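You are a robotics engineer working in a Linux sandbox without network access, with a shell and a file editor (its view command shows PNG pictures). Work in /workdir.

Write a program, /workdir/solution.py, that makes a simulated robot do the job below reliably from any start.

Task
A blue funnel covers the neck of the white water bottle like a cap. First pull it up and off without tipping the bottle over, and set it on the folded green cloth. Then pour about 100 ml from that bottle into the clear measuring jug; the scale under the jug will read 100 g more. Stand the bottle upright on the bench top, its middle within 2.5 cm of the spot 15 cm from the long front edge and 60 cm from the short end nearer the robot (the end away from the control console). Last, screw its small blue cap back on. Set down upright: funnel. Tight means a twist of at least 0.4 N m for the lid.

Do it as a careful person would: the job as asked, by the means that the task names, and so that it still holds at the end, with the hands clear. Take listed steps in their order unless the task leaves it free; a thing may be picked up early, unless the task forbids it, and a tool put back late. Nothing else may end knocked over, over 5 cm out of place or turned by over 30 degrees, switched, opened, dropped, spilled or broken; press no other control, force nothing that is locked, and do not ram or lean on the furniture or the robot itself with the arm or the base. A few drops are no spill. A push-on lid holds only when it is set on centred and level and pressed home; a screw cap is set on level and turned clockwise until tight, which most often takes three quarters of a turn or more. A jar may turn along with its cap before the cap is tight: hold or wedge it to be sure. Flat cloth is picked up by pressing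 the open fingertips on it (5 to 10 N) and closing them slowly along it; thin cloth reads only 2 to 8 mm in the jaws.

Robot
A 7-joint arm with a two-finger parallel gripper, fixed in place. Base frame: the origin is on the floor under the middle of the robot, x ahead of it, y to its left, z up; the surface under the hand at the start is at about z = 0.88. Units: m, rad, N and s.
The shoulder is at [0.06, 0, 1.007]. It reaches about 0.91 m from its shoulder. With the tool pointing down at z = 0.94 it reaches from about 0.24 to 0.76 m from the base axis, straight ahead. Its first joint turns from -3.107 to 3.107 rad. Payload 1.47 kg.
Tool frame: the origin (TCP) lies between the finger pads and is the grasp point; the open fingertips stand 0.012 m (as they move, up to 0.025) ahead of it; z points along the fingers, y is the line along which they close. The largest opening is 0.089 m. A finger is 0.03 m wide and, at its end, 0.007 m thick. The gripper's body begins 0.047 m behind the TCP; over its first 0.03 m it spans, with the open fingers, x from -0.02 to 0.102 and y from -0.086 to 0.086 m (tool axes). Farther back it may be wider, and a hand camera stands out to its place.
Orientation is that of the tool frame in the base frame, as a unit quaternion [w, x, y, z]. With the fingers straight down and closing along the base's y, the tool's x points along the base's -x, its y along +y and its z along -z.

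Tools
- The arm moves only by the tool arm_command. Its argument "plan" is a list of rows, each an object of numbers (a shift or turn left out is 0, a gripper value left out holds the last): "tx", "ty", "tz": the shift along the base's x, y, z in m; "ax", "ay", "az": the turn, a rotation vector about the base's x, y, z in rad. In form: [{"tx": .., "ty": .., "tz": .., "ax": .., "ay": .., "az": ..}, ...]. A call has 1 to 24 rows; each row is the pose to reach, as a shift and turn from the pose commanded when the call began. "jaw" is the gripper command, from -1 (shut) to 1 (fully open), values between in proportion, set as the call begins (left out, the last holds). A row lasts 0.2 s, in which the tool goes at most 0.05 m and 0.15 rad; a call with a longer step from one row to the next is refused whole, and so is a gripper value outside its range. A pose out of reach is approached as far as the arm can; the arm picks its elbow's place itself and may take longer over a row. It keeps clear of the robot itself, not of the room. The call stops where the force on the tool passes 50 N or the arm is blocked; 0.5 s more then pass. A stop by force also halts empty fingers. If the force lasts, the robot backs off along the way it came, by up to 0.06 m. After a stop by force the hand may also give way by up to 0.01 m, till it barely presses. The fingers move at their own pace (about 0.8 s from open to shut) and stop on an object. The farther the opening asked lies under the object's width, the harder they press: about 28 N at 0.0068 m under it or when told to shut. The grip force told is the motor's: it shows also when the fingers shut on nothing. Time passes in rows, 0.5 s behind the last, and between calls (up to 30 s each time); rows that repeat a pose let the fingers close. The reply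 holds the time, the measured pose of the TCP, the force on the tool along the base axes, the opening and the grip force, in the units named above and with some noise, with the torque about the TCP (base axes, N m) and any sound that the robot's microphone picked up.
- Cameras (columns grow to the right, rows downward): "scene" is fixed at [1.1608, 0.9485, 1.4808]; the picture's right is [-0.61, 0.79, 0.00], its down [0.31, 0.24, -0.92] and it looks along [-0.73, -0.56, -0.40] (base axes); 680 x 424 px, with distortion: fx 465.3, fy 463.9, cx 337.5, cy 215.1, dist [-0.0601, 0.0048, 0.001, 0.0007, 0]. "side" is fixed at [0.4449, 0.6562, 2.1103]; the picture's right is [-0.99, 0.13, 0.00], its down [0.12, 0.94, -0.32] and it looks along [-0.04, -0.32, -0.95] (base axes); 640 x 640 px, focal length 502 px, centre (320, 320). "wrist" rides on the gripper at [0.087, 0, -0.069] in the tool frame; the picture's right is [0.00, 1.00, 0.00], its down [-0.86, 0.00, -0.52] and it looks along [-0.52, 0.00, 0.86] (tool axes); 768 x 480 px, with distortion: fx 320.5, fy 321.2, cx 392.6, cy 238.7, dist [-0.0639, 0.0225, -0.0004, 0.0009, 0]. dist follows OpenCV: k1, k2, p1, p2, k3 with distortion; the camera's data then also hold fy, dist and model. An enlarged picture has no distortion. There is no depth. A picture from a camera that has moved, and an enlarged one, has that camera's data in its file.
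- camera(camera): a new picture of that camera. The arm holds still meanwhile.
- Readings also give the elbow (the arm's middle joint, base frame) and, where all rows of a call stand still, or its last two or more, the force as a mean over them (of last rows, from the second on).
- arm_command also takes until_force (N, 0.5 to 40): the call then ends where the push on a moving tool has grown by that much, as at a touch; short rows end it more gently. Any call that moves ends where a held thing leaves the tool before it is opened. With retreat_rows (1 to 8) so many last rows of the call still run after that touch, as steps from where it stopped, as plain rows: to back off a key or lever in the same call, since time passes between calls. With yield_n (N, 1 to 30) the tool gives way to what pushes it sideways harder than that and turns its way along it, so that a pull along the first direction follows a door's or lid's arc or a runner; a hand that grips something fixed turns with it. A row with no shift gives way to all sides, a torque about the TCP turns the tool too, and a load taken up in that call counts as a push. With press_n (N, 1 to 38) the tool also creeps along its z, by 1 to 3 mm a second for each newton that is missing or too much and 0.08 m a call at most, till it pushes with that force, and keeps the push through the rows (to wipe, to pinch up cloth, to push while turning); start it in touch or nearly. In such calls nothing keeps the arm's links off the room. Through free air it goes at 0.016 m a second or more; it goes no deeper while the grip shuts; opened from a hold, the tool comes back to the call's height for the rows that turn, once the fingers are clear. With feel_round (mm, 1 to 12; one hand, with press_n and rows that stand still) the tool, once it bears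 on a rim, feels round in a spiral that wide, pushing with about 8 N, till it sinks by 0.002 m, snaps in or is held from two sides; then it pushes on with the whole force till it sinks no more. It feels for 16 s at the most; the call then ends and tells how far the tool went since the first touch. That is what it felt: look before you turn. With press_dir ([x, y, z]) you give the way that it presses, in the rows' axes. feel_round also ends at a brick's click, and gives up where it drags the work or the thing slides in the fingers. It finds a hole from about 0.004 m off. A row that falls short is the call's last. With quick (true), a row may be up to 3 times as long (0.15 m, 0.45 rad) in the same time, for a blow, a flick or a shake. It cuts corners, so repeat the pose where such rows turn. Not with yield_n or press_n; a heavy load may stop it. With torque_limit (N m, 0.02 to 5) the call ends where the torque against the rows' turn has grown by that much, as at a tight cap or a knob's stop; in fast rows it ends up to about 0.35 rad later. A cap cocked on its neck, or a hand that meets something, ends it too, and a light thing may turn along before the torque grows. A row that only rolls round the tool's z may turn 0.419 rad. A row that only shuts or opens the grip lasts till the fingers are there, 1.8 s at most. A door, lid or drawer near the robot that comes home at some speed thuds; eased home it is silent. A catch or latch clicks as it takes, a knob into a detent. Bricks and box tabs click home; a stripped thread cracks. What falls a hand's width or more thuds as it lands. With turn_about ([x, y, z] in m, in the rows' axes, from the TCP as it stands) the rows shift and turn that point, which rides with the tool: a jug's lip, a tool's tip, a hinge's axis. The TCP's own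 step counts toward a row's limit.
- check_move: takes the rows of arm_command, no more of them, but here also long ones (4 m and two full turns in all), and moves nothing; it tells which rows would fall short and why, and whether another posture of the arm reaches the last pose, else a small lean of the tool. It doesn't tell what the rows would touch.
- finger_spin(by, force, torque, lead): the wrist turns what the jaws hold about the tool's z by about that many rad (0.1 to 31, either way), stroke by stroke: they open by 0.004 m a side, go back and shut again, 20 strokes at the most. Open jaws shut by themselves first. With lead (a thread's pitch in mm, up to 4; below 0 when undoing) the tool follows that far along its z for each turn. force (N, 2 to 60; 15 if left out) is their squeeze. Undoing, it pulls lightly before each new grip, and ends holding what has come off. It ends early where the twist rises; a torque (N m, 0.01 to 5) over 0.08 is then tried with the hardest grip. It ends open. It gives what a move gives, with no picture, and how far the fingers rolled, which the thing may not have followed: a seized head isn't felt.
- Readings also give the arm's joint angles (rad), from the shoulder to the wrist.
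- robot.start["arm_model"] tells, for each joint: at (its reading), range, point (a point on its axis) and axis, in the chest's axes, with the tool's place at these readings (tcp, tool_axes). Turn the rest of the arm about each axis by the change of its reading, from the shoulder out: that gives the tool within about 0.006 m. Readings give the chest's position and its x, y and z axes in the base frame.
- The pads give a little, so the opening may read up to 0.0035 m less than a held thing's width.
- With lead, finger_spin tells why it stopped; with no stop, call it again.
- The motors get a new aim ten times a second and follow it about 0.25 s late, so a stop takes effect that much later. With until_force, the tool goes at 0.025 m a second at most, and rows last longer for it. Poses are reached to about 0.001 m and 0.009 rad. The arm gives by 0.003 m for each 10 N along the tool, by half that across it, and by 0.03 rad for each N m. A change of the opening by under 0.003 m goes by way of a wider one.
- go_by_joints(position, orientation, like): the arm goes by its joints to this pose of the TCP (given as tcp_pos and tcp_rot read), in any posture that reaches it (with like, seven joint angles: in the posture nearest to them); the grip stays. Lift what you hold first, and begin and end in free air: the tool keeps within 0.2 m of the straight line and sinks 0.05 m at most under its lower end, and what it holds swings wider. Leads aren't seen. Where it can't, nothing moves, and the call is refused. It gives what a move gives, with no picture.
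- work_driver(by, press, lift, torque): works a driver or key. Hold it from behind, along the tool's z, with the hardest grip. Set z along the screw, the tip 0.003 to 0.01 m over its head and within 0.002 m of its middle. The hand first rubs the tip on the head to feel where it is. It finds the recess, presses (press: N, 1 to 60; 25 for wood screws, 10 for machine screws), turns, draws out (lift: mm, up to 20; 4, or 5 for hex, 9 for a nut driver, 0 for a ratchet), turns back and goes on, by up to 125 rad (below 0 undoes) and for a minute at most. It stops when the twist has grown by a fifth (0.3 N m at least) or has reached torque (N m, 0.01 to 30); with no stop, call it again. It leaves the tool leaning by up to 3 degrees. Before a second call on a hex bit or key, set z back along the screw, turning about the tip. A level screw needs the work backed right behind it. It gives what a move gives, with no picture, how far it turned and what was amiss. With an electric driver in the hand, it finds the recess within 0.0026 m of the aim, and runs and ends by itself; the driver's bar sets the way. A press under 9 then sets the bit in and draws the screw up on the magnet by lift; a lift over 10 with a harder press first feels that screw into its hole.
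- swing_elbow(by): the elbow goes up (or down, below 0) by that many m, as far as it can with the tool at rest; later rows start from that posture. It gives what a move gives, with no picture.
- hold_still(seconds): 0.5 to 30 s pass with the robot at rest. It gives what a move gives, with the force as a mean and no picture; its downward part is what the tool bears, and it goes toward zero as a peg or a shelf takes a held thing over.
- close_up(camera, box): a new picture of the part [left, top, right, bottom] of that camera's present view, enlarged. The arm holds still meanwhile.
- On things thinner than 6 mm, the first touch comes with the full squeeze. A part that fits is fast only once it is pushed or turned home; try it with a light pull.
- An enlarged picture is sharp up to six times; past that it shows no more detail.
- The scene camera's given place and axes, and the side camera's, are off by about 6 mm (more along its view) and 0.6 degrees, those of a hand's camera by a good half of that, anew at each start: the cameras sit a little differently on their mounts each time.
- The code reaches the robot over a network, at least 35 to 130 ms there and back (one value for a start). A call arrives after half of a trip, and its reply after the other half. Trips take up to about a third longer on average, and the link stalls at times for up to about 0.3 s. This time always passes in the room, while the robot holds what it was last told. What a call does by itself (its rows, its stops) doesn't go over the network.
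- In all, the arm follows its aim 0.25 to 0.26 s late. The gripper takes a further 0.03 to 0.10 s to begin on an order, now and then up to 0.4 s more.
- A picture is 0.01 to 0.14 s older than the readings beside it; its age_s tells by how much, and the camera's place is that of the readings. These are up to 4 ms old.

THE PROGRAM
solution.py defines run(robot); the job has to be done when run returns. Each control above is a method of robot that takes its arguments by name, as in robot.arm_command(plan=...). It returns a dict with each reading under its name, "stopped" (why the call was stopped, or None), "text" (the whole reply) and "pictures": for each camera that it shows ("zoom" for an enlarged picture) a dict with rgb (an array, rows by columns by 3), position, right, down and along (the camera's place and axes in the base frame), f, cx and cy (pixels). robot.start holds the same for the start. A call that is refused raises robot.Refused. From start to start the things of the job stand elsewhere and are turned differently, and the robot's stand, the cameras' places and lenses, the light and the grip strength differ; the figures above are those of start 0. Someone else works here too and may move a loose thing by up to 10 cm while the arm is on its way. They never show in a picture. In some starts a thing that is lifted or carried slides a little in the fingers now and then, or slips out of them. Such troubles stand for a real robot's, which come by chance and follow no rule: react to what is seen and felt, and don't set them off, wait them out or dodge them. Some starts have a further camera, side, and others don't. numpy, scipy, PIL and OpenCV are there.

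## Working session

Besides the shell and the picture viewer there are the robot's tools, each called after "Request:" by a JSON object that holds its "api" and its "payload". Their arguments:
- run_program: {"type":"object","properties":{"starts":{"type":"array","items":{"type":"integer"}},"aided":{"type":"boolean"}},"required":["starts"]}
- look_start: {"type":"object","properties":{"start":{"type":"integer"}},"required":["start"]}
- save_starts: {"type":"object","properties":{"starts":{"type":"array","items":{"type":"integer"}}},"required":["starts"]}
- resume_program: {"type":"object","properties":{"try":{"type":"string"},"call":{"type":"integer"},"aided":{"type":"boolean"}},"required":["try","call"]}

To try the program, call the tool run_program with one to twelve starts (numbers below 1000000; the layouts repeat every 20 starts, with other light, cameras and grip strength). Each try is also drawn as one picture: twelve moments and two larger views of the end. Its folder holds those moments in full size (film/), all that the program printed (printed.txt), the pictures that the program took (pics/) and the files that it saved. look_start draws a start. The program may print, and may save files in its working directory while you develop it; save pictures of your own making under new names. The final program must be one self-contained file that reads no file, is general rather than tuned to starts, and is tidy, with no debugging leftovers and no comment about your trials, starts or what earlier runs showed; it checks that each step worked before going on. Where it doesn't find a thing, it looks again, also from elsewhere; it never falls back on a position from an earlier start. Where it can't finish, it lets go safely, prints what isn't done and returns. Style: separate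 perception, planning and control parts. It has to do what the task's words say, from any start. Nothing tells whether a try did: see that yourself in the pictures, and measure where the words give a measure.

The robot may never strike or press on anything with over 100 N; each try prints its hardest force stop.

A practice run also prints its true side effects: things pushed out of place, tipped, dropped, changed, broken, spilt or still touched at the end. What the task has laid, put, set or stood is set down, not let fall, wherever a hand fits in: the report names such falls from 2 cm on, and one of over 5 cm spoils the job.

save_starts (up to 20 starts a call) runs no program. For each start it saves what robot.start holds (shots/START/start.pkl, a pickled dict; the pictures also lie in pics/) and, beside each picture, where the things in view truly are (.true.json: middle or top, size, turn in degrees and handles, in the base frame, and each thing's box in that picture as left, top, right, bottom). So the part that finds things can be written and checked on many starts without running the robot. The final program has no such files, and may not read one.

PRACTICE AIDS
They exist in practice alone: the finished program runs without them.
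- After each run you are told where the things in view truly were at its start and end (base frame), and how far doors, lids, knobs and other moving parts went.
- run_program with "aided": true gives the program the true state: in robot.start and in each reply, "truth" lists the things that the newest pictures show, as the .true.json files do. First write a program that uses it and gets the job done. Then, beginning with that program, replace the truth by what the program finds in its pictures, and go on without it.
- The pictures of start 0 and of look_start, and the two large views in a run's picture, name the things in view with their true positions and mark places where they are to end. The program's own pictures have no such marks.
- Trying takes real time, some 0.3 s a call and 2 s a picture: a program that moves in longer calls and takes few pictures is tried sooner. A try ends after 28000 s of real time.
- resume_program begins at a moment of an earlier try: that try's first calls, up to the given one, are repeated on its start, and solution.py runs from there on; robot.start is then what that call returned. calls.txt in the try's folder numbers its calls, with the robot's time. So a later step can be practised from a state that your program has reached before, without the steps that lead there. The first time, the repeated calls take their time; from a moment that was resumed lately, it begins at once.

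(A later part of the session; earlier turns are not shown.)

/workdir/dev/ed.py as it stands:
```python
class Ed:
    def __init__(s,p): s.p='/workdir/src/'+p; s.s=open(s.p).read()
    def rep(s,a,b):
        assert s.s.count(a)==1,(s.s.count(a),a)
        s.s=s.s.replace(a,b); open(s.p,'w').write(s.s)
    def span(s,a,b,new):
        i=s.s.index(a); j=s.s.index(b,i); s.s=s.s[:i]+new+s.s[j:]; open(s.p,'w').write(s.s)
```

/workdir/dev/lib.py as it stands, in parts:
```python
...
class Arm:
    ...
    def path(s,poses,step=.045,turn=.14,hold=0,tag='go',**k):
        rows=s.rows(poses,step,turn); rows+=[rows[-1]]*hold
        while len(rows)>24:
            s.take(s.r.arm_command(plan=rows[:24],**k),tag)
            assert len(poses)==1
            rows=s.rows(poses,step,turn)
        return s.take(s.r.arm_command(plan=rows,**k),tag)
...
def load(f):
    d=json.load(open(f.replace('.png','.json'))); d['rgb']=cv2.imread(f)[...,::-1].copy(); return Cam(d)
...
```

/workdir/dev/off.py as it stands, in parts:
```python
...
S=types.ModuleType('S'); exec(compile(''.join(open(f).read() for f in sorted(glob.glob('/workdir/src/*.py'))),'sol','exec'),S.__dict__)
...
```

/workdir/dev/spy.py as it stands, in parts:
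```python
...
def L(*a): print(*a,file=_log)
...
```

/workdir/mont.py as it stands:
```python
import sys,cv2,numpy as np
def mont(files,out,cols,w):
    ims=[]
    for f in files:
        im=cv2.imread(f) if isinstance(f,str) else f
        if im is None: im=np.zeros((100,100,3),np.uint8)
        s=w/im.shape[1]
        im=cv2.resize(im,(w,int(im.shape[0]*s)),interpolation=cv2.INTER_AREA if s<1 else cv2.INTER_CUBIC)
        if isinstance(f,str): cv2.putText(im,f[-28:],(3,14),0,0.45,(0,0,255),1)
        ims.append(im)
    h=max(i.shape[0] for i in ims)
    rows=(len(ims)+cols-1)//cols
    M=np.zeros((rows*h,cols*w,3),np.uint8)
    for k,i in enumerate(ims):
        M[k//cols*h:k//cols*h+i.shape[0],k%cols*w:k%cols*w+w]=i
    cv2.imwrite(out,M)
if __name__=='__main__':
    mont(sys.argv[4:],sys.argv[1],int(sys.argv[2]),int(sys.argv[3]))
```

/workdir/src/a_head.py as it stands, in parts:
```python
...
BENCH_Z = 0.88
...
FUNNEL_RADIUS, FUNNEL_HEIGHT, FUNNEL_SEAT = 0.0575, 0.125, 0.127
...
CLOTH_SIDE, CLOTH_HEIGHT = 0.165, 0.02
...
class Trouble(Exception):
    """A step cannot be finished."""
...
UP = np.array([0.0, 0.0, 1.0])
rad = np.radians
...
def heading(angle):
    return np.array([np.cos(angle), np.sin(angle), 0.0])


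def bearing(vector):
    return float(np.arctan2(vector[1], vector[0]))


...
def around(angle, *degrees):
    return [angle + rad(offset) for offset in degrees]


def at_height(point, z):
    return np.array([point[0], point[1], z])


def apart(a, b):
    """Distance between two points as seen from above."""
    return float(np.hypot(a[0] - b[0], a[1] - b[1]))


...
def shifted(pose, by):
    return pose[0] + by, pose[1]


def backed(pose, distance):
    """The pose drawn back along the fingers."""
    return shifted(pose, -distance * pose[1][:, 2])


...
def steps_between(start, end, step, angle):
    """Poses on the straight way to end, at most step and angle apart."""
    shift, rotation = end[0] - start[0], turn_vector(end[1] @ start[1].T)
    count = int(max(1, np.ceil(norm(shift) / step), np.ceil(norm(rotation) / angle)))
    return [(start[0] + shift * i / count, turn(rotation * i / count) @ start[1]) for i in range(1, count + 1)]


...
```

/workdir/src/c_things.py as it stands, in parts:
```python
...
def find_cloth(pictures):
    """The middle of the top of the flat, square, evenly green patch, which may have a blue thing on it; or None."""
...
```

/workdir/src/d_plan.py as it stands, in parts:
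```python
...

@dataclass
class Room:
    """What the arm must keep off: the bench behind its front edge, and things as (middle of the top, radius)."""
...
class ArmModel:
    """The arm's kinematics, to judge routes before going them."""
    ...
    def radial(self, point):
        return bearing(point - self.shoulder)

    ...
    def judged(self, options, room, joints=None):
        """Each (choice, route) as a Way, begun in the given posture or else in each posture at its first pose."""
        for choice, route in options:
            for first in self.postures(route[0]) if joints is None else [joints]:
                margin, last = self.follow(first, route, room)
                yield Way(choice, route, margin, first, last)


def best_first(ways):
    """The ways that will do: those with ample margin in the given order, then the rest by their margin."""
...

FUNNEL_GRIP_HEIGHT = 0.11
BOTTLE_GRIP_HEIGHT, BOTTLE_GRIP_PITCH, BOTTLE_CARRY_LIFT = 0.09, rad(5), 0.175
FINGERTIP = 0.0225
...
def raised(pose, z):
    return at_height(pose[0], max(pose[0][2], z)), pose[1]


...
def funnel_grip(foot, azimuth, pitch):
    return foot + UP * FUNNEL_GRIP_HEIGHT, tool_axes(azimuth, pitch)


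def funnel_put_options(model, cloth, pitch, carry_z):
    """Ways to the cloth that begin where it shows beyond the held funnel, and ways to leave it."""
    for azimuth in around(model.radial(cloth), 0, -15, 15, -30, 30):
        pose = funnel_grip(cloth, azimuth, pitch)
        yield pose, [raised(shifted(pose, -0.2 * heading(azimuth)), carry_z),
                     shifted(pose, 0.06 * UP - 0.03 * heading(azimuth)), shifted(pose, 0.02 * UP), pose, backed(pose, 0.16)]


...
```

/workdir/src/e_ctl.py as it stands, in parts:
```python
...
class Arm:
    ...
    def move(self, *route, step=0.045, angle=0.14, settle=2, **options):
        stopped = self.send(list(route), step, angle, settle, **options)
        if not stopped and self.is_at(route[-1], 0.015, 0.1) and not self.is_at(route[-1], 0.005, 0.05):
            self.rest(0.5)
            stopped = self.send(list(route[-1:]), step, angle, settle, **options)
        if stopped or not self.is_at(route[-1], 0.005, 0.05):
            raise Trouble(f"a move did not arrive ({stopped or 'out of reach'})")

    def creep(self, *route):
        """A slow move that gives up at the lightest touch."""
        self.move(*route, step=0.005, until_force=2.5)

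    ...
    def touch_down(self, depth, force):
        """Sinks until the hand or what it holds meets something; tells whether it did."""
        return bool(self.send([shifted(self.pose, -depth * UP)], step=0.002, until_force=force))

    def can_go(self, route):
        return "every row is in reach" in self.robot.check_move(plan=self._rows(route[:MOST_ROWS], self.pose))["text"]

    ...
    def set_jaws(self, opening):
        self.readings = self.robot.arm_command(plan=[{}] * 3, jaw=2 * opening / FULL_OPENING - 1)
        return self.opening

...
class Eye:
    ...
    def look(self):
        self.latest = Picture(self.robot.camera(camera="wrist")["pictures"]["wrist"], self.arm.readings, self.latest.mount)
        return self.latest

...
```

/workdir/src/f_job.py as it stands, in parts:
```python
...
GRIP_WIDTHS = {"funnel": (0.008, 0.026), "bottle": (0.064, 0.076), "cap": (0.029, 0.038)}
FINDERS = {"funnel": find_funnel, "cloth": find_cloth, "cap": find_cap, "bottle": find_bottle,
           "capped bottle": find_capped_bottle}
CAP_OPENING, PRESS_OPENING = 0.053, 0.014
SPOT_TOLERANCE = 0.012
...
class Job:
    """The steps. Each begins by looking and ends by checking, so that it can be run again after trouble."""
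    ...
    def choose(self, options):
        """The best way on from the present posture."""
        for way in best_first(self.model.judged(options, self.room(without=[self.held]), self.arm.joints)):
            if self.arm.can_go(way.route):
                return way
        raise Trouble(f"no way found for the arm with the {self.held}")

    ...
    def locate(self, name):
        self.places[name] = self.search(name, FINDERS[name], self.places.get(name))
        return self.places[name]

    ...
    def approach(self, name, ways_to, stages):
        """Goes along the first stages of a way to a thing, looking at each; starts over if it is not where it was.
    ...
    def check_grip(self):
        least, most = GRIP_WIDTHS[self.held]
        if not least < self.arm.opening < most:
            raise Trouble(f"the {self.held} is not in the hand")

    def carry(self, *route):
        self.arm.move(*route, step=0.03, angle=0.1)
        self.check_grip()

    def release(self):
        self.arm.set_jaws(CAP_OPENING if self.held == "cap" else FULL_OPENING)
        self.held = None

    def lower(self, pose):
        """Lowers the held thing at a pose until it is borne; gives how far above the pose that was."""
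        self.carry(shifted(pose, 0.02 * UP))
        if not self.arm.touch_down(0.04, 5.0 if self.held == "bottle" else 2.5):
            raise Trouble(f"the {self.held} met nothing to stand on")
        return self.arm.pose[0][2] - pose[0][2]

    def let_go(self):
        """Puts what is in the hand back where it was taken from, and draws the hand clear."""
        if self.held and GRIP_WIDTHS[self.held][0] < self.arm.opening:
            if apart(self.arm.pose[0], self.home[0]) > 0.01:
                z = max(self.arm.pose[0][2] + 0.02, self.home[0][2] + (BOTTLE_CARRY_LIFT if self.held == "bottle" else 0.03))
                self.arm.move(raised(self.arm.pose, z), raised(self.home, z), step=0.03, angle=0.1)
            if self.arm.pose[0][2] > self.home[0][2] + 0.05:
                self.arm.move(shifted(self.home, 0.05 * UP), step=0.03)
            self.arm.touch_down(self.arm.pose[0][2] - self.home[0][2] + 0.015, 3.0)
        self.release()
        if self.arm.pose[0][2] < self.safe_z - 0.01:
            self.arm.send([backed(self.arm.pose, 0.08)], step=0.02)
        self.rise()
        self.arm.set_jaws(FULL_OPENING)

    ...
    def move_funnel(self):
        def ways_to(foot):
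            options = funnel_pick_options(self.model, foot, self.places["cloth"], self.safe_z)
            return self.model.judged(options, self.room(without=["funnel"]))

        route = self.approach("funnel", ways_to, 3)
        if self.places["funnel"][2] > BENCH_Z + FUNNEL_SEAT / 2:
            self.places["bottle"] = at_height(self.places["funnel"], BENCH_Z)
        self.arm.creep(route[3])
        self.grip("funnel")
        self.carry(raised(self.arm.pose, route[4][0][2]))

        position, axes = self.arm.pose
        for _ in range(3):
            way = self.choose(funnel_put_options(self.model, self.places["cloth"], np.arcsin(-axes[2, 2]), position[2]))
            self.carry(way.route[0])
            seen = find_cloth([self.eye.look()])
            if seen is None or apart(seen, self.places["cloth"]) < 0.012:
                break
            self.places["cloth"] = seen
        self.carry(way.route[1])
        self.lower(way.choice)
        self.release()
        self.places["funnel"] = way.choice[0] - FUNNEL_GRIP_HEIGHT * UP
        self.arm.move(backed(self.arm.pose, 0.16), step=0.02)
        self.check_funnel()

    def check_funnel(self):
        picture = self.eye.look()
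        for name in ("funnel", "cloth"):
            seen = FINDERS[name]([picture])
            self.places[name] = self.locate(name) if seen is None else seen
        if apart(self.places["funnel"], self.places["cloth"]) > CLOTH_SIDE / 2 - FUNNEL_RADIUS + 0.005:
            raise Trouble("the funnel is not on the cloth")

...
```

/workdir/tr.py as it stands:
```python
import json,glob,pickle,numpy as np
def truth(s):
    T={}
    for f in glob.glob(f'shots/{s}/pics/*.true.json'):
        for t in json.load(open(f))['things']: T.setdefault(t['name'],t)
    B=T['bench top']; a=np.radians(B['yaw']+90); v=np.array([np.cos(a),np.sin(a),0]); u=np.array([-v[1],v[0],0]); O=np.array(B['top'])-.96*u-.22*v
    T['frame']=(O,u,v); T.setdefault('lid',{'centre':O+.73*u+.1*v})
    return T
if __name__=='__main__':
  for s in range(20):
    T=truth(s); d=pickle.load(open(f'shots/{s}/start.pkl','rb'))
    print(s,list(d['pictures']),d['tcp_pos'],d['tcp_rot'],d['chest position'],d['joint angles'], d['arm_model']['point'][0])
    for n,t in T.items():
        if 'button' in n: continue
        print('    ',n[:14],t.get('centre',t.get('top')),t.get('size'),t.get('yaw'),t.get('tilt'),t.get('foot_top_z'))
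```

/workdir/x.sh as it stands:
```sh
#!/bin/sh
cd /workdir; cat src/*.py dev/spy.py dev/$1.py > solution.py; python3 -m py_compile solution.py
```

```bash
cd /workdir && grep -v "^ *[0-9]* \(arm_c\|go_by\|hold_\|camera\)" runs/029_start461/log.txt | cut -c1-170 | head -30; for s in 327 551; do echo == $s; grep -v "^ *[0-9]* \(arm_c\|go_by\|hold_\|camera\|check\|close\)\|TRUTH\|read_scale\|held_ring\|== enter" runs/029_start$s/log.txt | cut -c1-100 | head -90; done; echo; for d in runs/02[5-8]_*; do awk '/== move_funnel/{f=1} /== check_funnel/{f=0} f&&/find_cloth/{printf "%s ", ($3=="None"?"None":"ok")} f&&/ way /{printf "%s ",$2}' $d/log.txt; echo -n "| "; done
```

```text
== survey
     TRUTH funnel [0.475, 0.268, 1.069] yaw -52.0 tilt 0
     TRUTH folded cleaning cloth [0.476, 0.76, 0.89] yaw 76.0 tilt 0
     TRUTH rinse water bottle [0.469, 0.276, 0.974] yaw -52.0 tilt 0
     TRUTH measuring jug [0.488, -0.115, 0.97] yaw -90.0 tilt 0
     TRUTH kitchen scale [0.47, -0.1, 0.889] yaw -90.0 tilt 0
   > find_funnel [0.4684 0.275  1.007 ]
   FAKE funnel [0.4351 0.3365 1.007 ]
   > find_cloth [0.4719 0.7516 0.9   ]
   FAKE cloth [0.54   0.8105 0.9   ]
   > find_cap [0.4303 0.3711 0.88  ]
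   FAKE cap [0.4941 0.3229 0.88  ]
   > find_display (array([ 0.3837, -0.0996,  0.898 ]), np.float64(4.703553543994188))
   > find_bench (array([ 0.3336, -0.3605,  0.88  ]), array([-0.0044,  1.    , -0.    ]), array([1.    , 0.0044, 0.    ]))
== move_funnel
== enter
!! enter no way found for the arm
!! move_funnel no way found for the arm
== let_go
== move_funnel
== enter
!! enter no way found for the arm
!! move_funnel no way found for the arm
== let_go
== move_funnel
== enter
!! enter no way found for the arm
!! move_funnel no way found for the arm
== let_go
== move_funnel
== 327
== survey
   > find_funnel [0.4275 0.3154 1.007 ]
   FAKE funnel [0.364  0.2859 1.007 ]
   > find_cloth [0.1544 0.6488 0.9   ]
   FAKE cloth [0.0644 0.6466 0.9   ]
   > find_cap [0.2905 0.3879 0.88  ]
   FAKE cap [0.2598 0.314  0.88  ]
   > find_display (array([0.5904, 0.0228, 0.898 ]), np.float64(5.497430479933149))
   > find_bench (array([ 0.7391, -0.1976,  0.88  ]), array([-0.7102,  0.704 , -0.    ]), array([0.70
== move_funnel
   way 1.02 [ 0.8 -0.8  0.   2.2  0.   1.2 -0. ] 
   > find_funnel [0.4279 0.3156 1.007 ]
   FAKE funnel [0.3645 0.2861 1.007 ]
   > find_funnel [0.4275 0.3158 1.007 ]
   way 1.02 [ 0.7 -0.6  0.   2.1  0.   1.1 -0. ] 
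   > find_funnel [0.4277 0.3158 1.007 ]
   > find_funnel [0.4282 0.3158 1.007 ]
   > find_funnel [0.4282 0.3156 1.007 ]
== choose
   way 1.02 [ 0.7 -0.4 -0.   2.   0.   0.9 -0. ] 
   > find_cloth [0.1522 0.6534 0.9   ]
== choose
   way 1.05 [ 1.2 -0.5  0.3  2.1  0.3  1.  -0.2] 
   > find_cloth [0.1525 0.653  0.9   ]
== check_funnel
   > find_funnel [0.1506 0.6528 0.9   ]
   > find_cloth [0.1518 0.6551 0.9   ]
== pour_water
== search jug on its scale
   way 2.58 [ 0.1 -0.3  0.   1.7  0.   1.2 -0. ] 
   > find_jug [0.6623 0.0966 1.043 ]
   FAKE jug [0.6689 0.1207 1.043 ]
   > find_display (array([0.5897, 0.0226, 0.898 ]), np.float64(5.4981451392116725))
== search bottle
   way 2.63 [ 0.7 -0.9  0.   2.3  0.   1.2 -0. ] 
   > find_bottle [0.4278 0.3158 0.88  ]
   FAKE bottle [0.3633 0.2887 0.88  ]
== pick_bottle
   way 1.06 [ 1.4 -0.4  0.3  2.3 -1.3  1.8  2. ] 
   > find_bottle [0.4287 0.3158 0.88  ]
   FAKE bottle [0.3642 0.2888 0.88  ]
   > find_bottle [0.4286 0.3151 0.88  ]
   way 1.06 [ 1.3 -0.2  0.2  2.2 -1.4  1.7  2. ] 
   > find_bottle [0.4286 0.3156 0.88  ]
   > find_bottle [0.4291 0.3158 0.88  ]
   > find_bottle [0.4312 0.3152 0.88  ]
== choose
   way 1.0 [ 1.1 -0.2  0.1  2.3 -1.5  1.4  2.1] (-65, 20)
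   > find_jug [0.6635 0.0985 1.043 ]
== choose
   way 1.01 [ 0.9 -0.1 -0.1  2.2 -2.   0.8  2.2] (-75, 28)
   > find_jug [0.6635 0.0985 1.043 ]
== tip_out
== stand_bottle
== choose
   way 1.48 [ 0.8 -0.2 -0.1  2.2 -2.   0.8  2.2] 
   > find_bottle [0.4199 0.3313 0.88  ]
== set_cap_on
== search bottle
   way 2.61 [ 0.7 -0.9  0.   2.3  0.   1.2 -0. ] 
   > find_bottle [0.4189 0.3313 0.88  ]
== pick_cap
== search cap
   way 2.96 [ 1.  -1.3  0.   2.4  0.   1.5 -0. ] 
   > find_cap [0.2897 0.388  0.88  ]
   FAKE cap [0.259  0.3141 0.88  ]
   way 1.98 [ 1.  -0.3  0.   1.7  0.   1.7  1.6] 
   > find_cap None
   FAKE cap [0.259  0.3141 0.88  ]
   > find_cap None
   FAKE cap [0.259  0.3141 0.88  ]
   > find_cap [0.2894 0.3887 0.88  ]
== search cap
   way 2.95 [ 1.  -1.3  0.   2.4  0.   1.5 -0. ] 
   > find_cap [0.2894 0.3877 0.88  ]
   way 1.98 [ 1.  -0.  -0.   1.4  0.   1.7  1.6] 
   > find_cap [0.2894 0.3882 0.88  ]
   > find_cap [0.2904 0.3887 0.88  ]
   > find_cap [0.2898 0.389  0.88  ]
   > find_held_cap [0.2904 0.3882 0.8799]
   > find_held_cap [0.4187 0.3309 1.0936]
   > find_bottle [0.4187 0.3311 0.88  ]
   > find_held_cap [0.4184 0.3305 1.093 ]
   > find_bottle [0.4188 0.331  0.88  ]
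   > find_held_cap [0.4183 0.3323 1.0573]
== screw_cap
== run_cap_down
   way 1.76 [ 0.7  0.1 -0.   1.3  0.   1.8  0.5] 
   > find_capped_bottle [0.42   0.3319 0.88  ]
   > find_capped_bottle [0.4212 0.3329 0.88  ]
== 551
== survey
   > find_funnel [0.4176 0.2209 1.007 ]
   FAKE funnel [0.4801 0.2523 1.007 ]
   > find_cloth [0.0318 0.6921 0.9   ]
   FAKE cloth [-0.0291  0.7584  0.9   ]
   > find_cap [0.2198 0.3884 0.88  ]
   FAKE cap [0.2736 0.3292 0.88  ]
   > find_display (array([0.5194, 0.0237, 0.898 ]), np.float64(5.499295491644531))
   > find_bench (array([ 0.6661, -0.1994,  0.88  ]), array([-0.7071,  0.7071, -0.    ]), array([0.70
== move_funnel
   way 1.1 [ 0.3 -0.7 -0.1  2.1  0.4  1.1 -0.7] 
   > find_funnel [0.4176 0.2199 1.007 ]
   FAKE funnel [0.4802 0.2513 1.007 ]
   > find_funnel [0.4175 0.2199 1.007 ]
   way 1.14 [ 0.2 -0.9 -0.1  2.2  0.4  1.2 -0.7] 
   > find_funnel [0.4177 0.2198 1.007 ]
   > find_funnel [0.4176 0.2199 1.007 ]
   > find_funnel [0.4175 0.2198 1.007 ]
== choose
   way 1.13 [ 0.3 -0.7  0.1  2.2  0.5  0.9 -0.7] 
   > find_cloth [0.0272 0.6961 0.9   ]
== choose
   way 1.07 [ 0.6 -0.4  0.9  1.9  0.5  0.8 -0.3] 
   > find_cloth [0.0269 0.6942 0.9   ]
== check_funnel
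   > find_funnel [0.0292 0.698  0.9   ]
   > find_cloth [0.0277 0.6942 0.9   ]
== pour_water
== search jug on its scale
   way 2.67 [ 0.2 -0.5  0.   1.9  0.   1.2  0. ] 
   > find_jug [0.5911 0.0976 1.043 ]
   FAKE jug [0.6138 0.0871 1.043 ]
   > find_display (array([0.5187, 0.0234, 0.898 ]), np.float64(5.497952526085832))
== search bottle
   way 2.94 [ 0.6 -1.1  0.   2.4  0.   1.4  0. ] 
   > find_bottle [0.4173 0.2202 0.88  ]
   FAKE bottle [0.443  0.1551 0.88  ]
== pick_bottle
   way 1.06 [ 1.1 -0.4  0.3  2.3 -1.3  1.8  2. ] 
   > find_bottle [0.4166 0.2201 0.88  ]
   FAKE bottle [0.4423 0.155  0.88  ]
   > find_bottle [0.416  0.2203 0.88  ]
   way 1.06 [ 1.2 -0.4  0.3  2.3 -1.3  1.8  2. ] 
   > find_bottle [0.4163 0.2199 0.88  ]
   > find_bottle [0.4163 0.2201 0.88  ]
   > find_bottle [0.4188 0.2192 0.88  ]
== choose
   way 1.03 [ 1.  -0.4  0.2  2.5 -1.5  1.5  2.1] (-65, 20)
   > find_jug [0.5925 0.0993 1.043 ]
== choose
   way 1.22 [ 0.9 -0.4 -0.1  2.4 -1.9  0.9  2.1] (-65, 20)
   > find_jug [0.5925 0.0973 1.043 ]
== tip_out
== stand_bottle
== choose
   way 1.54 [ 0.8 -0.4  0.   2.4 -1.9  0.9  2.1] 
   > find_bottle [0.3459 0.3314 0.88  ]
== set_cap_on
== search bottle
   way 2.84 [ 0.9 -1.1  0.   2.4  0.   1.3  0. ] 
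   > find_bottle [0.3468 0.332  0.88  ]
== pick_cap
== search cap
   way 3.01 [ 1.  -1.2  0.   2.4 -0.   1.4  0. ] 
   > find_cap [0.2192 0.3885 0.88  ]
   FAKE cap [0.2731 0.3294 0.88  ]
== shift_cap
   way 0.71 [ 1.7 -0.7  0.1  2.2 -0.7  1.6  1.6] 
   > find_cap [0.2189 0.3882 0.88  ]
   FAKE cap [0.2727 0.329  0.88  ]
   > find_cap [0.2185 0.3877 0.88  ]
   way 1.81 [ 1.2 -0.1  0.   1.6  0.   1.7 -0.8] 
   > find_cap [0.2196 0.3881 0.88  ]
   > find_cap [0.2202 0.3878 0.88  ]
   > find_cap [0.2201 0.3882 0.88  ]
== search cap
   way 2.65 [ 1.2 -0.9  0.   2.3  0.   1.2  0. ] 
   > find_cap [0.2358 0.4454 0.88  ]
   way 1.98 [1.2 0.1 0.  1.3 0.  1.7 1.6] 
   > find_cap [0.2345 0.4457 0.88  ]
   > find_cap [0.2367 0.4461 0.88  ]
   > find_cap [0.2368 0.4458 0.88  ]
   > find_held_cap [0.2374 0.4457 0.88  ]
   > find_held_cap [0.3441 0.3302 1.0918]
   > find_bottle [0.346  0.3306 0.88  ]
   > find_held_cap [0.3463 0.3316 1.0586]
== screw_cap
== run_cap_down
   way 1.81 [ 0.9 -0.1  0.   1.5  0.   1.7  0.5] 
   > find_capped_bottle [0.3449 0.3303 0.88  ]

0.93 1.17 ok | 0.98 1.01 ok | go_by_joints go_by_joints go_by_joints 1.39 1.41 ok | 1.17 1.17 ok | 1.03 1.04 ok | 1.05 1.04 ok | 1.08 1.06 ok | 1.01 1.03 ok | 1.07 1.07 ok | 1.24 1.24 ok | 1.17 1.18 ok | 1.11 1.29 ok | 1.13 1.12 ok | 1.01 1.24 ok | 1.13 1.12 ok | 1.13 1.13 ok | 0.97 1.05 ok | 1.11 1.15 ok | 1.02 1.02 ok | 1.14 1.33 ok | 1.12 1.13 ok | 1.11 1.1 ok | 0.93 1.2 ok | 0.98 1.03 ok | go_by_joints go_by_joints 1.19 1.18 ok | 1.17 1.18 ok | 1.01 1.0 ok | 1.05 1.05 ok | 1.01 1.03 ok | 1.11 1.27 ok | 1.11 1.15 ok | 1.02 1.03 ok | 1.1 1.09 ok | 1.02 1.01 ok | 1.04 1.04 ok | 1.11 1.12 ok | 1.14 1.36 ok | 0.95 1.08 ok | 1.1 1.11 ok | 1.17 1.17 ok | 1.24 1.23 ok | 1.17 1.18 ok | 1.15 1.15 ok | 1.13 1.14 ok | 
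```

```bash
cd /workdir; ls shots/0 shots/0/pics; python3 - <<'E'
import json,glob
for s in range(20):
    T={}
    for f in glob.glob(f'shots/{s}/pics/*.true.json'):
        d=json.load(open(f)); d=d if isinstance(d,list) else d.get('things',d)
        for t in d: T[t['name']]=t
    if s==0: print([(k,v.get('centre',v.get('top')),v.get('size')) for k,v in T.items()])
    print(s,[(k[:6],T[k].get('centre',T[k].get('top'))[:2]) for k in ('funnel','folded cleaning cloth','lid','bench top') if k in T],T.get('bench top',{}).get('yaw'))
E
```

```text
shots/0:
pics
start.pkl

shots/0/pics:
000_scene.json
000_scene.png
000_scene.true.json
000_side.json
000_side.png
000_side.true.json
000_wrist.json
000_wrist.png
000_wrist.true.json
[('funnel', [0.509, 0.173, 1.069], [0.135, 0.115, 0.125]), ('folded cleaning cloth', [0.484, 0.742, 0.89], [0.161, 0.168, 0.02]), ('rinse water bottle', [0.511, 0.163, 0.974], [0.072, 0.072, 0.188]), ('measuring jug', [0.538, -0.115, 0.97], [0.173, 0.12, 0.145]), ('bench top', [0.6, 0.6, 0.88], [1.6, 0.34]), ('kitchen scale tare button', [0.434, -0.155, 0.899], None), ('kitchen scale', [0.52, -0.1, 0.889], [0.17, 0.22, 0.018])]
0 [('funnel', [0.509, 0.173]), ('folded', [0.484, 0.742]), ('bench ', [0.6, 0.6])] -90.0
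1 [('funnel', [0.475, 0.268]), ('folded', [0.476, 0.76]), ('lid', [0.43, 0.37]), ('bench ', [0.55, 0.6])] -90.0
2 [('funnel', [0.54, 0.227]), ('folded', [0.104, 0.607]), ('lid', [0.36, 0.318]), ('bench ', [0.283, 0.566])] -45.0
3 [('funnel', [0.529, 0.175]), ('folded', [0.184, 0.665]), ('lid', [0.29, 0.318]), ('bench ', [0.212, 0.566])] -45.0
4 [('funnel', [0.416, 0.004]), ('folded', [0.591, 0.467]), ('lid', [0.38, 0.17]), ('bench ', [0.5, 0.4])] -90.0
5 [('funnel', [0.502, 0.037]), ('folded', [0.557, 0.499]), ('lid', [0.43, 0.12]), ('bench ', [0.55, 0.35])] -90.0
6 [('funnel', [0.511, 0.024]), ('folded', [0.468, 0.674]), ('bench ', [0.6, 0.55])] -90.0
7 [('funnel', [0.422, 0.325]), ('folded', [0.152, 0.658]), ('lid', [0.29, 0.389]), ('bench ', [0.212, 0.636])] -45.0
8 [('funnel', [0.461, 0.235]), ('folded', [0.509, 0.646]), ('bench ', [0.55, 0.55])] -90.0
9 [('funnel', [0.405, 0.167]), ('folded', [0.163, 0.602]), ('bench ', [0.212, 0.495])] -45.0
10 [('funnel', [0.454, 0.033]), ('folded', [0.414, 0.629]), ('bench ', [0.55, 0.55])] -90.0
11 [('funnel', [0.425, 0.226]), ('folded', [0.027, 0.697]), ('bench ', [0.141, 0.636])] -45.0
12 [('funnel', [0.472, -0.295]), ('folded', [0.875, 0.198]), ('bench ', [0.849, 0.0])] -135.0
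13 [('funnel', [0.443, 0.259]), ('folded', [0.077, 0.692]), ('lid', [0.219, 0.389]), ('bench ', [0.141, 0.636])] -45.0
14 [('funnel', [0.469, 0.092]), ('folded', [0.508, 0.659]), ('bench ', [0.55, 0.65])] -90.0
15 [('funnel', [0.478, 0.172]), ('folded', [0.516, 0.677]), ('bench ', [0.55, 0.55])] -90.0
16 [('funnel', [0.479, 0.174]), ('folded', [0.507, 0.683]), ('lid', [0.43, 0.37]), ('bench ', [0.55, 0.6])] -90.0
17 [('funnel', [0.527, 0.134]), ('folded', [0.018, 0.589]), ('bench ', [0.212, 0.566])] -45.0
18 [('funnel', [0.528, 0.187]), ('folded', [0.595, 0.617]), ('bench ', [0.6, 0.55])] -90.0
19 [('funnel', [0.568, 0.136]), ('folded', [0.532, 0.636]), ('bench ', [0.65, 0.55])] -90.0
```

```bash
cd /workdir/dev && python3 - <<'E'
from ed import Ed
e=Ed('d_plan.py')
e.rep("""FUNNEL_GRIP_HEIGHT = 0.11
""","""FUNNEL_GRIP_HEIGHT, FUNNEL_CARRY_LIFT = 0.11, 0.088
""")
e.span("def funnel_put_options(","@dataclass\nclass BottleHold",'''def funnel_put_options(model, cloth, pitch):
    """Ways to the cloth that begin where it shows beyond the held funnel, and ways to leave it.

    On a cloth at the end of the arm's reach, the funnel goes to the nearer side.
    """
    foot = cloth - heading(model.radial(cloth)) * np.clip(apart(cloth, model.shoulder) - 0.86, 0.0, 0.015)
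    for azimuth in around(model.radial(cloth), 0, -15, 15, -30, 30):
        pose = funnel_grip(foot, azimuth, pitch)
        lookout = shifted(pose, (FUNNEL_SEAT + FUNNEL_CARRY_LIFT - CLOTH_HEIGHT) * UP - 0.2 * heading(azimuth))
        yield pose, [lookout, shifted(pose, 0.06 * UP - 0.03 * heading(azimuth)), shifted(pose, 0.02 * UP), pose,
                     backed(pose, 0.16)]


def funnel_pick_options(model, foot, cloth, safe_z):
    """Grips on the spout, each with the way there and on to the cloth."""
    for pitch in rad([40, 33, 47, 26, 55, 15]):
        for azimuth in around(model.radial(foot), 0, -20, 20, -40, 40, -60, 60):
            grip = funnel_grip(foot, azimuth, pitch)
            far, lifted = backed(grip, 0.15), shifted(grip, FUNNEL_CARRY_LIFT * UP)
            onward = next(funnel_put_options(model, cloth, pitch))[1]
            yield grip, [raised(far, safe_z), far, backed(grip, 0.07), grip, lifted] + onward


''')
e=Ed('f_job.py')
e.rep("""CAP_OPENING, PRESS_OPENING""","""CARRY_LIFTS = {"funnel": FUNNEL_CARRY_LIFT, "bottle": BOTTLE_CARRY_LIFT, "cap": 0.03}
CAP_OPENING, PRESS_OPENING""")
e.span("    def let_go(self):","        self.release()\n        if self.arm.pose[0][2] < self.safe_z",'''    def put_back(self):
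        """Carries the held thing back, climbing as it goes, and lowers it where it was taken from."""
        if apart(self.arm.pose[0], self.home[0]) > 0.01:
            first = shifted(self.arm.pose, 0.03 * UP)
            last = raised(shifted(self.home, CARRY_LIFTS[self.held] * UP), first[0][2])
            self.arm.move(first, *[raised(pose, min(last[0][2], first[0][2] + 0.018 * number))
                                   for number, pose in enumerate(steps_between(first, last, 0.02, 0.1), 1)])
        if self.arm.pose[0][2] > self.home[0][2] + 0.05:
            self.arm.move(shifted(self.home, 0.05 * UP), step=0.03)
        self.arm.touch_down(self.arm.pose[0][2] - self.home[0][2] + 0.015, 3.0)

    def let_go(self):
        """Sets down what is in the hand, and draws the hand clear."""
        if self.held and GRIP_WIDTHS[self.held][0] < self.arm.opening:
            self.put_back()
''')
e.span("        route = self.approach(\"funnel\", ways_to, 3)","        self.lower(way.choice)",'''        self.locate("cloth")
        self.locate("funnel")
        route = self.approach("funnel", ways_to, 3)
        if self.places["funnel"][2] > BENCH_Z + FUNNEL_SEAT / 2:
            self.places["bottle"] = at_height(self.places["funnel"], BENCH_Z)
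        self.arm.creep(route[3])
        self.grip("funnel")
        self.carry(raised(self.arm.pose, route[4][0][2]))

        pitch = np.arcsin(-self.arm.pose[1][2, 2])
        for _ in range(4):
            planned = self.places["cloth"]
            way = self.choose(funnel_put_options(self.model, planned, pitch))
            self.places["cloth"] = self.sight_cloth(way.route[0])
            if apart(self.places["cloth"], planned) < 0.012:
                break
        else:
            raise Trouble("the cloth does not stay put")
        self.carry(*way.route[:2])
''')
e.rep('''    def check_funnel(self):''','''    def sight_cloth(self, lookout):
        """Where the cloth lies, as seen past the held funnel from the lookout or from near it."""
        ahead = bearing(lookout[1][:, 2])
        for shift in [np.zeros(3)] + [0.1 * heading(angle) for angle in around(ahead, 180, 90, -90)]:
            if self.arm.can_go([shifted(lookout, shift)]):
                self.carry(shifted(lookout, shift))
                seen = find_cloth([self.eye.look()])
                if seen is not None:
                    return seen
        raise Trouble("the cloth is not seen from the funnel")

    def check_funnel(self):''')
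E
cd ..; python3 - <<'E'
import sys; sys.path.insert(0,'dev')
from off import *
import pickle
for s in (0,1,12,18,17,4):
    st=pickle.load(open(f'shots/{s}/start.pkl','rb')); m=S.ArmModel(st); T=truth(s)
    f=np.array(T['rinse water bottle']['centre']); c=np.array(T['folded cleaning cloth']['centre']); c[2]=.9
    o=[]
    for extra in (0,.03,.06,.09):
        cc=c+extra*S.heading(m.radial(c)); foot=S.at_height(f,1.007)
        room=S.Room([(S.at_height(f,1.072),.036)])
        t=time.time(); w=next(S.best_first(m.judged(S.funnel_pick_options(m,foot,cc,1.242),room)),None)
        o.append((round(S.apart(cc,m.shoulder),3),w and round(w.margin,2),w and round(np.degrees(np.arcsin(-w.choice[1][2,2]))),round(time.time()-t,1)))
    print(s,o)
E
```

```text
0 [(0.854, np.float64(0.98), 40, 7.5), (0.884, np.float64(1.0), 40, 0.4), (0.914, np.float64(0.33), 15, 11.0), (0.944, None, None, 10.2)]
1 [(0.866, np.float64(0.94), 40, 10.6), (0.896, np.float64(0.49), 33, 10.6), (0.926, None, None, 10.6), (0.956, None, None, 7.7)]
12 [(0.839, np.float64(1.11), 47, 3.5), (0.869, np.float64(1.0), 40, 1.0), (0.899, np.float64(0.56), 33, 10.8), (0.929, None, None, 9.8)]
18 [(0.817, np.float64(1.11), 47, 3.4), (0.847, np.float64(1.11), 47, 2.8), (0.877, np.float64(0.94), 40, 6.9), (0.907, np.float64(0.36), 33, 9.9)]
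17 [(0.59, np.float64(1.04), 55, 9.1), (0.62, np.float64(1.04), 55, 6.9), (0.65, np.float64(1.06), 55, 6.0), (0.68, np.float64(1.16), 55, 6.9)]
4 [(0.707, np.float64(1.19), 55, 8.0), (0.737, np.float64(1.02), 47, 4.4), (0.767, np.float64(1.15), 47, 4.2), (0.797, np.float64(1.08), 47, 4.3)]
```

```bash
cd /workdir && cat > dev/x_moved.py <<'E'

# ---- experiment: things seem to stand elsewhere until the arm is on its way; funnel and cap are dropped once
_rng=np.random.default_rng(int(_t.time()*1000)%1000000)
_phase=['']; _left={}; _off={}; _last={}
def _fake(name,key,size,phase,looks,a=None):
    f=globals()[name]; a=_rng.uniform(0,6.28) if a is None else a; _off[key]=size*heading(a); _left[key]=looks
    def g(*args,**k):
        r=f(*args,**k)
        if r is not None: _last[key]=r
        if _phase[0]==phase: _left[key]-=1
        if _left[key]>=0 and key in _last and (r is not None or _phase[0]==phase):
            r=_last[key]+_off[key]; L('   FAKE',key,r)
        return r
    globals()[name]=g
    for k,v in FINDERS.items():
        if v is f: FINDERS[k]=g
def _ph(name):
    f=getattr(Job,name)
    def g(s,*a,**k):
        _phase[0]=name; return f(s,*a,**k)
    setattr(Job,name,g)
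for _x in 'move_funnel pour_water pick_cap tip_out stand_bottle'.split(): _ph(_x)
_fake('find_cloth','cloth',.1,'move_funnel',1,_rng.uniform(.7,1.9))
_drop={'funnel':_rng.choice([.02,.035,.05]),'cap':_rng.choice([.02,.04,.06])}
_carry=Job.carry
def _c(s,*route):
    if s.held in _drop:
        h=_drop.pop(s.held); L('   DROP',s.held,h)
        s.arm.move(shifted(s.arm.pose,h*UP)); s.arm.set_jaws(s.arm.opening+.008); s.eye.look()
        s.arm.move(*route); s.arm.set_jaws(0.0); s.eye.look(); s.check_grip()
    else: _carry(s,*route)
Job.carry=_c
E
./x.sh x_moved
```

```text
(no output)
```

Request:
{"api": "run_program", "payload": {"starts": [327,505,551,17], "aided": true}}

```text
start 327: the program ran to its end; ended at 489 s after 325 calls; force stops 0; side effects: none; picture: runs/030_start327/film.png
truly, at the start (base frame, m): funnel middle [0.422, 0.325, 1.069], turned 123.0 degrees; folded cleaning cloth middle [0.152, 0.658, 0.89], turned 9.0 degrees; rinse water bottle middle [0.428, 0.316, 0.974], turned 123.0 degrees; measuring jug middle [0.674, 0.088, 0.97], turned -45.0 degrees; bench top top [0.212, 0.636, 0.88], turned -45.0 degrees; lid middle [0.29, 0.389, 0.888], turned -45.0 degrees
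truly, at the end (base frame, m): funnel middle [0.144, 0.656, 0.963], turned 161.0 degrees; folded cleaning cloth middle [0.152, 0.658, 0.89], turned 9.0 degrees; rinse water bottle middle [0.418, 0.332, 0.974], turned 93.0 degrees; measuring jug middle [0.674, 0.088, 0.97], turned -45.0 degrees; bench top top [0.212, 0.636, 0.88], turned -45.0 degrees; lid middle [0.418, 0.332, 1.064], turned -75.0 degrees
truly, parts that move: kitchen scale tare button slides from 0 (shut) to 2 (open) mm: -0 at the start, -0 to -0 on the way, -0 at the end; seal test button slides from 0 (shut) to 4 (open) mm: -0 at the start, -0 to -0 on the way, -0 at the end
Trouble as I tried to set the funnel on the cloth: the funnel is not in the hand
Trouble as I tried to pour the water: the bottle has slid down in the fingers
Trouble as I tried to set the cap on: the cap is not in the hand
Done.

start 505: the program ran to its end; ended at 463 s after 289 calls; force stops 0; side effects: none; picture: runs/030_start505/film.png
truly, at the start (base frame, m): funnel middle [0.502, 0.037, 1.069], turned 40.0 degrees; folded cleaning cloth middle [0.557, 0.499, 0.89], turned -95.0 degrees; rinse water bottle middle [0.494, 0.031, 0.974], turned 40.0 degrees; measuring jug middle [0.488, -0.365, 0.97], turned -90.0 degrees; bench top top [0.55, 0.35, 0.88], turned -90.0 degrees; lid middle [0.43, 0.12, 0.888], turned -90.0 degrees
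truly, at the end (base frame, m): funnel middle [0.557, 0.507, 0.963], turned 81.0 degrees; folded cleaning cloth middle [0.557, 0.499, 0.89], turned -95.0 degrees; rinse water bottle middle [0.484, -0.011, 0.974], turned 8.0 degrees; measuring jug middle [0.488, -0.365, 0.97], turned -90.0 degrees; bench top top [0.55, 0.35, 0.88], turned -90.0 degrees; lid middle [0.484, -0.011, 1.064], turned -122.0 degrees
truly, parts that move: seal test button slides from 0 (shut) to 4 (open) mm: -0 at the start, -0 to -0 on the way, -0 at the end; pressure plate slides from 0 (shut) to 52 (open) mm: 0 at the start, 0 to 0 on the way, 0 at the end; sealing screw turns from 0 (shut) to 1980 (open) degrees: 0 at the start, 0 to 0 on the way, 0 at the end; kitchen scale tare button slides from 0 (shut) to 2 (open) mm: -0 at the start, -0 to -0 on the way, -0 at the end
Trouble as I tried to set the funnel on the cloth: the funnel is not in the hand
Trouble as I tried to set the cap on: the cap is not in the hand
Done.

start 551: the program ran to its end; ended at 1402 s after 1096 calls; force stops 0; side effects: none; picture: runs/030_start551/film.png
truly, at the start (base frame, m): funnel middle [0.425, 0.226, 1.069], turned 34.0 degrees; folded cleaning cloth middle [0.027, 0.697, 0.89], turned 59.0 degrees; rinse water bottle middle [0.417, 0.221, 0.974], turned 34.0 degrees; measuring jug middle [0.603, 0.087, 0.97], turned -45.0 degrees; bench top top [0.141, 0.636, 0.88], turned -45.0 degrees; kitchen scale tare button middle [0.558, -0.015, 0.899], slid to -0.0 (shut 0.0, open 0.002); kitchen scale middle [0.58, 0.085, 0.889], turned -45.0 degrees
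truly, at the end (base frame, m): funnel middle [0.027, 0.705, 0.963], turned 95.0 degrees; folded cleaning cloth middle [0.027, 0.697, 0.89], turned 59.0 degrees; rinse water bottle middle [0.346, 0.333, 0.974], turned 50.0 degrees; measuring jug middle [0.603, 0.087, 0.97], turned -45.0 degrees; bench top top [0.141, 0.636, 0.88], turned -45.0 degrees; lid middle [0.242, 0.439, 0.888], turned 4.0 degrees; connector housing middle [0.386, 0.601, 0.891], turned -42.0 degrees; connector housing middle [0.345, 0.642, 0.891], turned -54.0 degrees; valve body middle [0.463, 0.534, 0.894], turned -45.0 degrees; valve body middle [0.505, 0.492, 0.895], turned -28.0 degrees; housing tray middle [0.403, 0.658, 0.902], turned -45.0 degrees; connector housing middle [0.421, 0.637, 0.891], turned -60.0 degrees; connector housing middle [0.38, 0.678, 0.891], turned -37.0 degrees; sample tray middle [0.516, 0.545, 0.902], turned -45.0 degrees; valve body middle [0.523, 0.594, 0.895], turned -11.0 degrees; connector housing middle [0.457, 0.672, 0.891], turned -72.0 degrees
truly, parts that move: kitchen scale tare button slides from 0 (shut) to 2 (open) mm: -0 at the start, -0 to -0 on the way, -0 at the end
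Trouble as I tried to set the funnel on the cloth: the funnel is not in the hand
Trouble as I tried to set the cap on: the cap is not in the hand
Trouble as I tried to set the cap on: the cap does not go over the neck
Trouble as I tried to set the cap on: the cap does not go over the neck
Trouble as I tried to set the cap on: the cap does not go over the neck
Trouble as I tried to set the cap on: the cap does not go over the neck
Trouble as I tried to set the cap on: the cap does not go over the neck
Not done: set the cap on; screw the cap tight

start 17: the program ran to its end; ended at 437 s after 290 calls; force stops 0; side effects: none; picture: runs/030_start17/film.png
truly, at the start (base frame, m): funnel middle [0.527, 0.134, 1.069], turned 12.0 degrees; folded cleaning cloth middle [0.018, 0.589, 0.89], turned 151.0 degrees; rinse water bottle middle [0.518, 0.132, 0.974], turned 12.0 degrees; measuring jug middle [0.674, 0.017, 0.97], turned -45.0 degrees; bench top top [0.212, 0.566, 0.88], turned -45.0 degrees
truly, at the end (base frame, m): funnel middle [0.026, 0.594, 0.963], turned 32.0 degrees; folded cleaning cloth middle [0.018, 0.589, 0.89], turned 151.0 degrees; rinse water bottle middle [0.417, 0.263, 0.974], turned 20.0 degrees; measuring jug middle [0.674, 0.017, 0.97], turned -45.0 degrees; bench top top [0.212, 0.566, 0.88], turned -45.0 degrees; lid middle [0.417, 0.263, 1.064], turned -76.0 degrees
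truly, parts that move: kitchen scale tare button slides from 0 (shut) to 2 (open) mm: -0 at the start, -0 to -0 on the way, -0 at the end; seal test button slides from 0 (shut) to 4 (open) mm: -0 at the start, -0 to -0 on the way, -0 at the end; sealing screw turns from 0 (shut) to 1980 (open) degrees: 0 at the start, 0 to 0 on the way, 0 at the end; right press button slides from 0 (shut) to 4 (open) mm: -0 at the start, -0 to -0 on the way, -0 at the end
Trouble as I tried to set the funnel on the cloth: the funnel is not in the hand
Trouble as I tried to set the cap on: the cap is not in the hand
Done.
```

```bash
cd /workdir && for s in 327 505 551 17; do echo == $s; grep -A8 "DROP" runs/030_start$s/log.txt | grep "DROP\|TRUTH\|!!" | cut -c1-110; grep "find_cloth" runs/030_start$s/log.txt | cut -c16-50 | tr '\n' ';'; echo; done; grep "TRUTH lid" runs/030_start551/log.txt | head -12; grep -n "close_up" runs/030_start551/log.txt | sed -n '22,32p' | tr '\n' ' '; ls runs/030_start551/pics | sed -n '50,75p' | tr '\n' ' '
```

```text
== 327
   DROP funnel 0.02
     TRUTH funnel [0.423, 0.325, 1.089] yaw 123.0 tilt 0
     TRUTH funnel [0.422, 0.325, 1.069] yaw 123.0 tilt 1
   DROP cap 0.06
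     TRUTH lid [0.289, 0.388, 0.948] yaw -45.0 tilt 0
     TRUTH lid [0.29, 0.389, 0.888] yaw -45.0 tilt 0
 [0.1553 0.6486 0.9   ]; [0.1522 0.6543 0.9   ]; [0.153  0.6544 0.9   ]; [0.1524 0.6529 0.9   ]; [0.1526 0.6546 0.9   ];
== 505
   DROP funnel 0.05
     TRUTH funnel [0.502, 0.036, 1.119] yaw 40.0 tilt 0
     TRUTH funnel [0.502, 0.037, 1.069] yaw 40.0 tilt 1
   DROP cap 0.04
     TRUTH lid [0.431, 0.12, 0.928] yaw -90.0 tilt 0
     TRUTH lid [0.433, 0.121, 0.888] yaw -91.0 tilt 0
 [0.5542 0.4936 0.9   ]; [0.5556 0.4992 0.9   ]; [0.5553 0.499  0.9   ]; [0.5547 0.4979 0.9   ]; [0.5574 0.4988 0.9   ];
== 551
   DROP funnel 0.02
     TRUTH funnel [0.426, 0.226, 1.088] yaw 34.0 tilt 0
     TRUTH funnel [0.425, 0.226, 1.069] yaw 33.0 tilt 0
   DROP cap 0.04
     TRUTH lid [0.22, 0.391, 0.928] yaw -45.0 tilt 0
     TRUTH lid [0.24, 0.442, 0.888] yaw 4.0 tilt 180
 [0.0307 0.6912 0.9   ]; [0.0289 0.695  0.9   ]; [0.0282 0.6949 0.9   ]; [0.0273 0.6952 0.9   ]; [0.0286 0.6947 0.9   ];
== 17
   DROP funnel 0.035
     TRUTH funnel [0.527, 0.134, 1.104] yaw 12.0 tilt 1
     TRUTH rinse water bottle [0.518, 0.132, 0.974] yaw 12.0 tilt 0
     TRUTH funnel [0.527, 0.134, 1.069] yaw 14.0 tilt 1
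   DROP cap 0.02
     TRUTH lid [0.29, 0.317, 0.908] yaw -45.0 tilt 0
     TRUTH lid [0.29, 0.317, 0.888] yaw -44.0 tilt 0
 [0.0207 0.5857 0.9   ]; [0.0181 0.5882 0.9   ]; [0.0183 0.5882 0.9   ]; [0.0172 0.5864 0.9   ]; [0.0176 0.5886 0.9   ];
     TRUTH lid [0.219, 0.389, 0.888] yaw -45.0 tilt 0
     TRUTH lid [0.22, 0.391, 0.928] yaw -45.0 tilt 0
     TRUTH lid [0.24, 0.442, 0.888] yaw 4.0 tilt 180
     TRUTH lid [0.241, 0.442, 0.888] yaw 4.0 tilt 179
     TRUTH lid [0.241, 0.443, 1.101] yaw 4.0 tilt 179
     TRUTH lid [0.348, 0.333, 1.1] yaw -105.0 tilt 179
     TRUTH lid [0.347, 0.333, 1.1] yaw -105.0 tilt 179
     TRUTH lid [0.347, 0.332, 1.079] yaw -105.0 tilt 179
     TRUTH lid [0.346, 0.334, 1.079] yaw -105.0 tilt 179
     TRUTH lid [0.346, 0.333, 1.08] yaw -105.0 tilt 179
     TRUTH lid [0.346, 0.334, 1.076] yaw -105.0 tilt 179
     TRUTH lid [0.347, 0.333, 1.078] yaw -105.0 tilt 179
351: 187 close_up 361: 195 close_up 400: 216 close_up 404: 219 close_up 418: 230 close_up 424: 233 close_up 454: 247 close_up 495: 267 close_up 524: 281 close_up 560: 299 close_up 597: 317 close_up 096_zoom.png 099_wrist.json 099_wrist.png 1000_zoom.json 1000_zoom.png 1003_zoom.json 1003_zoom.png 1020_zoom.json 1020_zoom.png 1037_zoom.json 1037_zoom.png 104_wrist.json 104_wrist.png 1054_zoom.json 1054_zoom.png 106_wrist.json 106_wrist.png 1070_zoom.json 1070_zoom.png 1089_zoom.json 1089_zoom.png 1101_zoom.json 1101_zoom.png 110_wrist.json 110_wrist.png 1117_zoom.json 
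```

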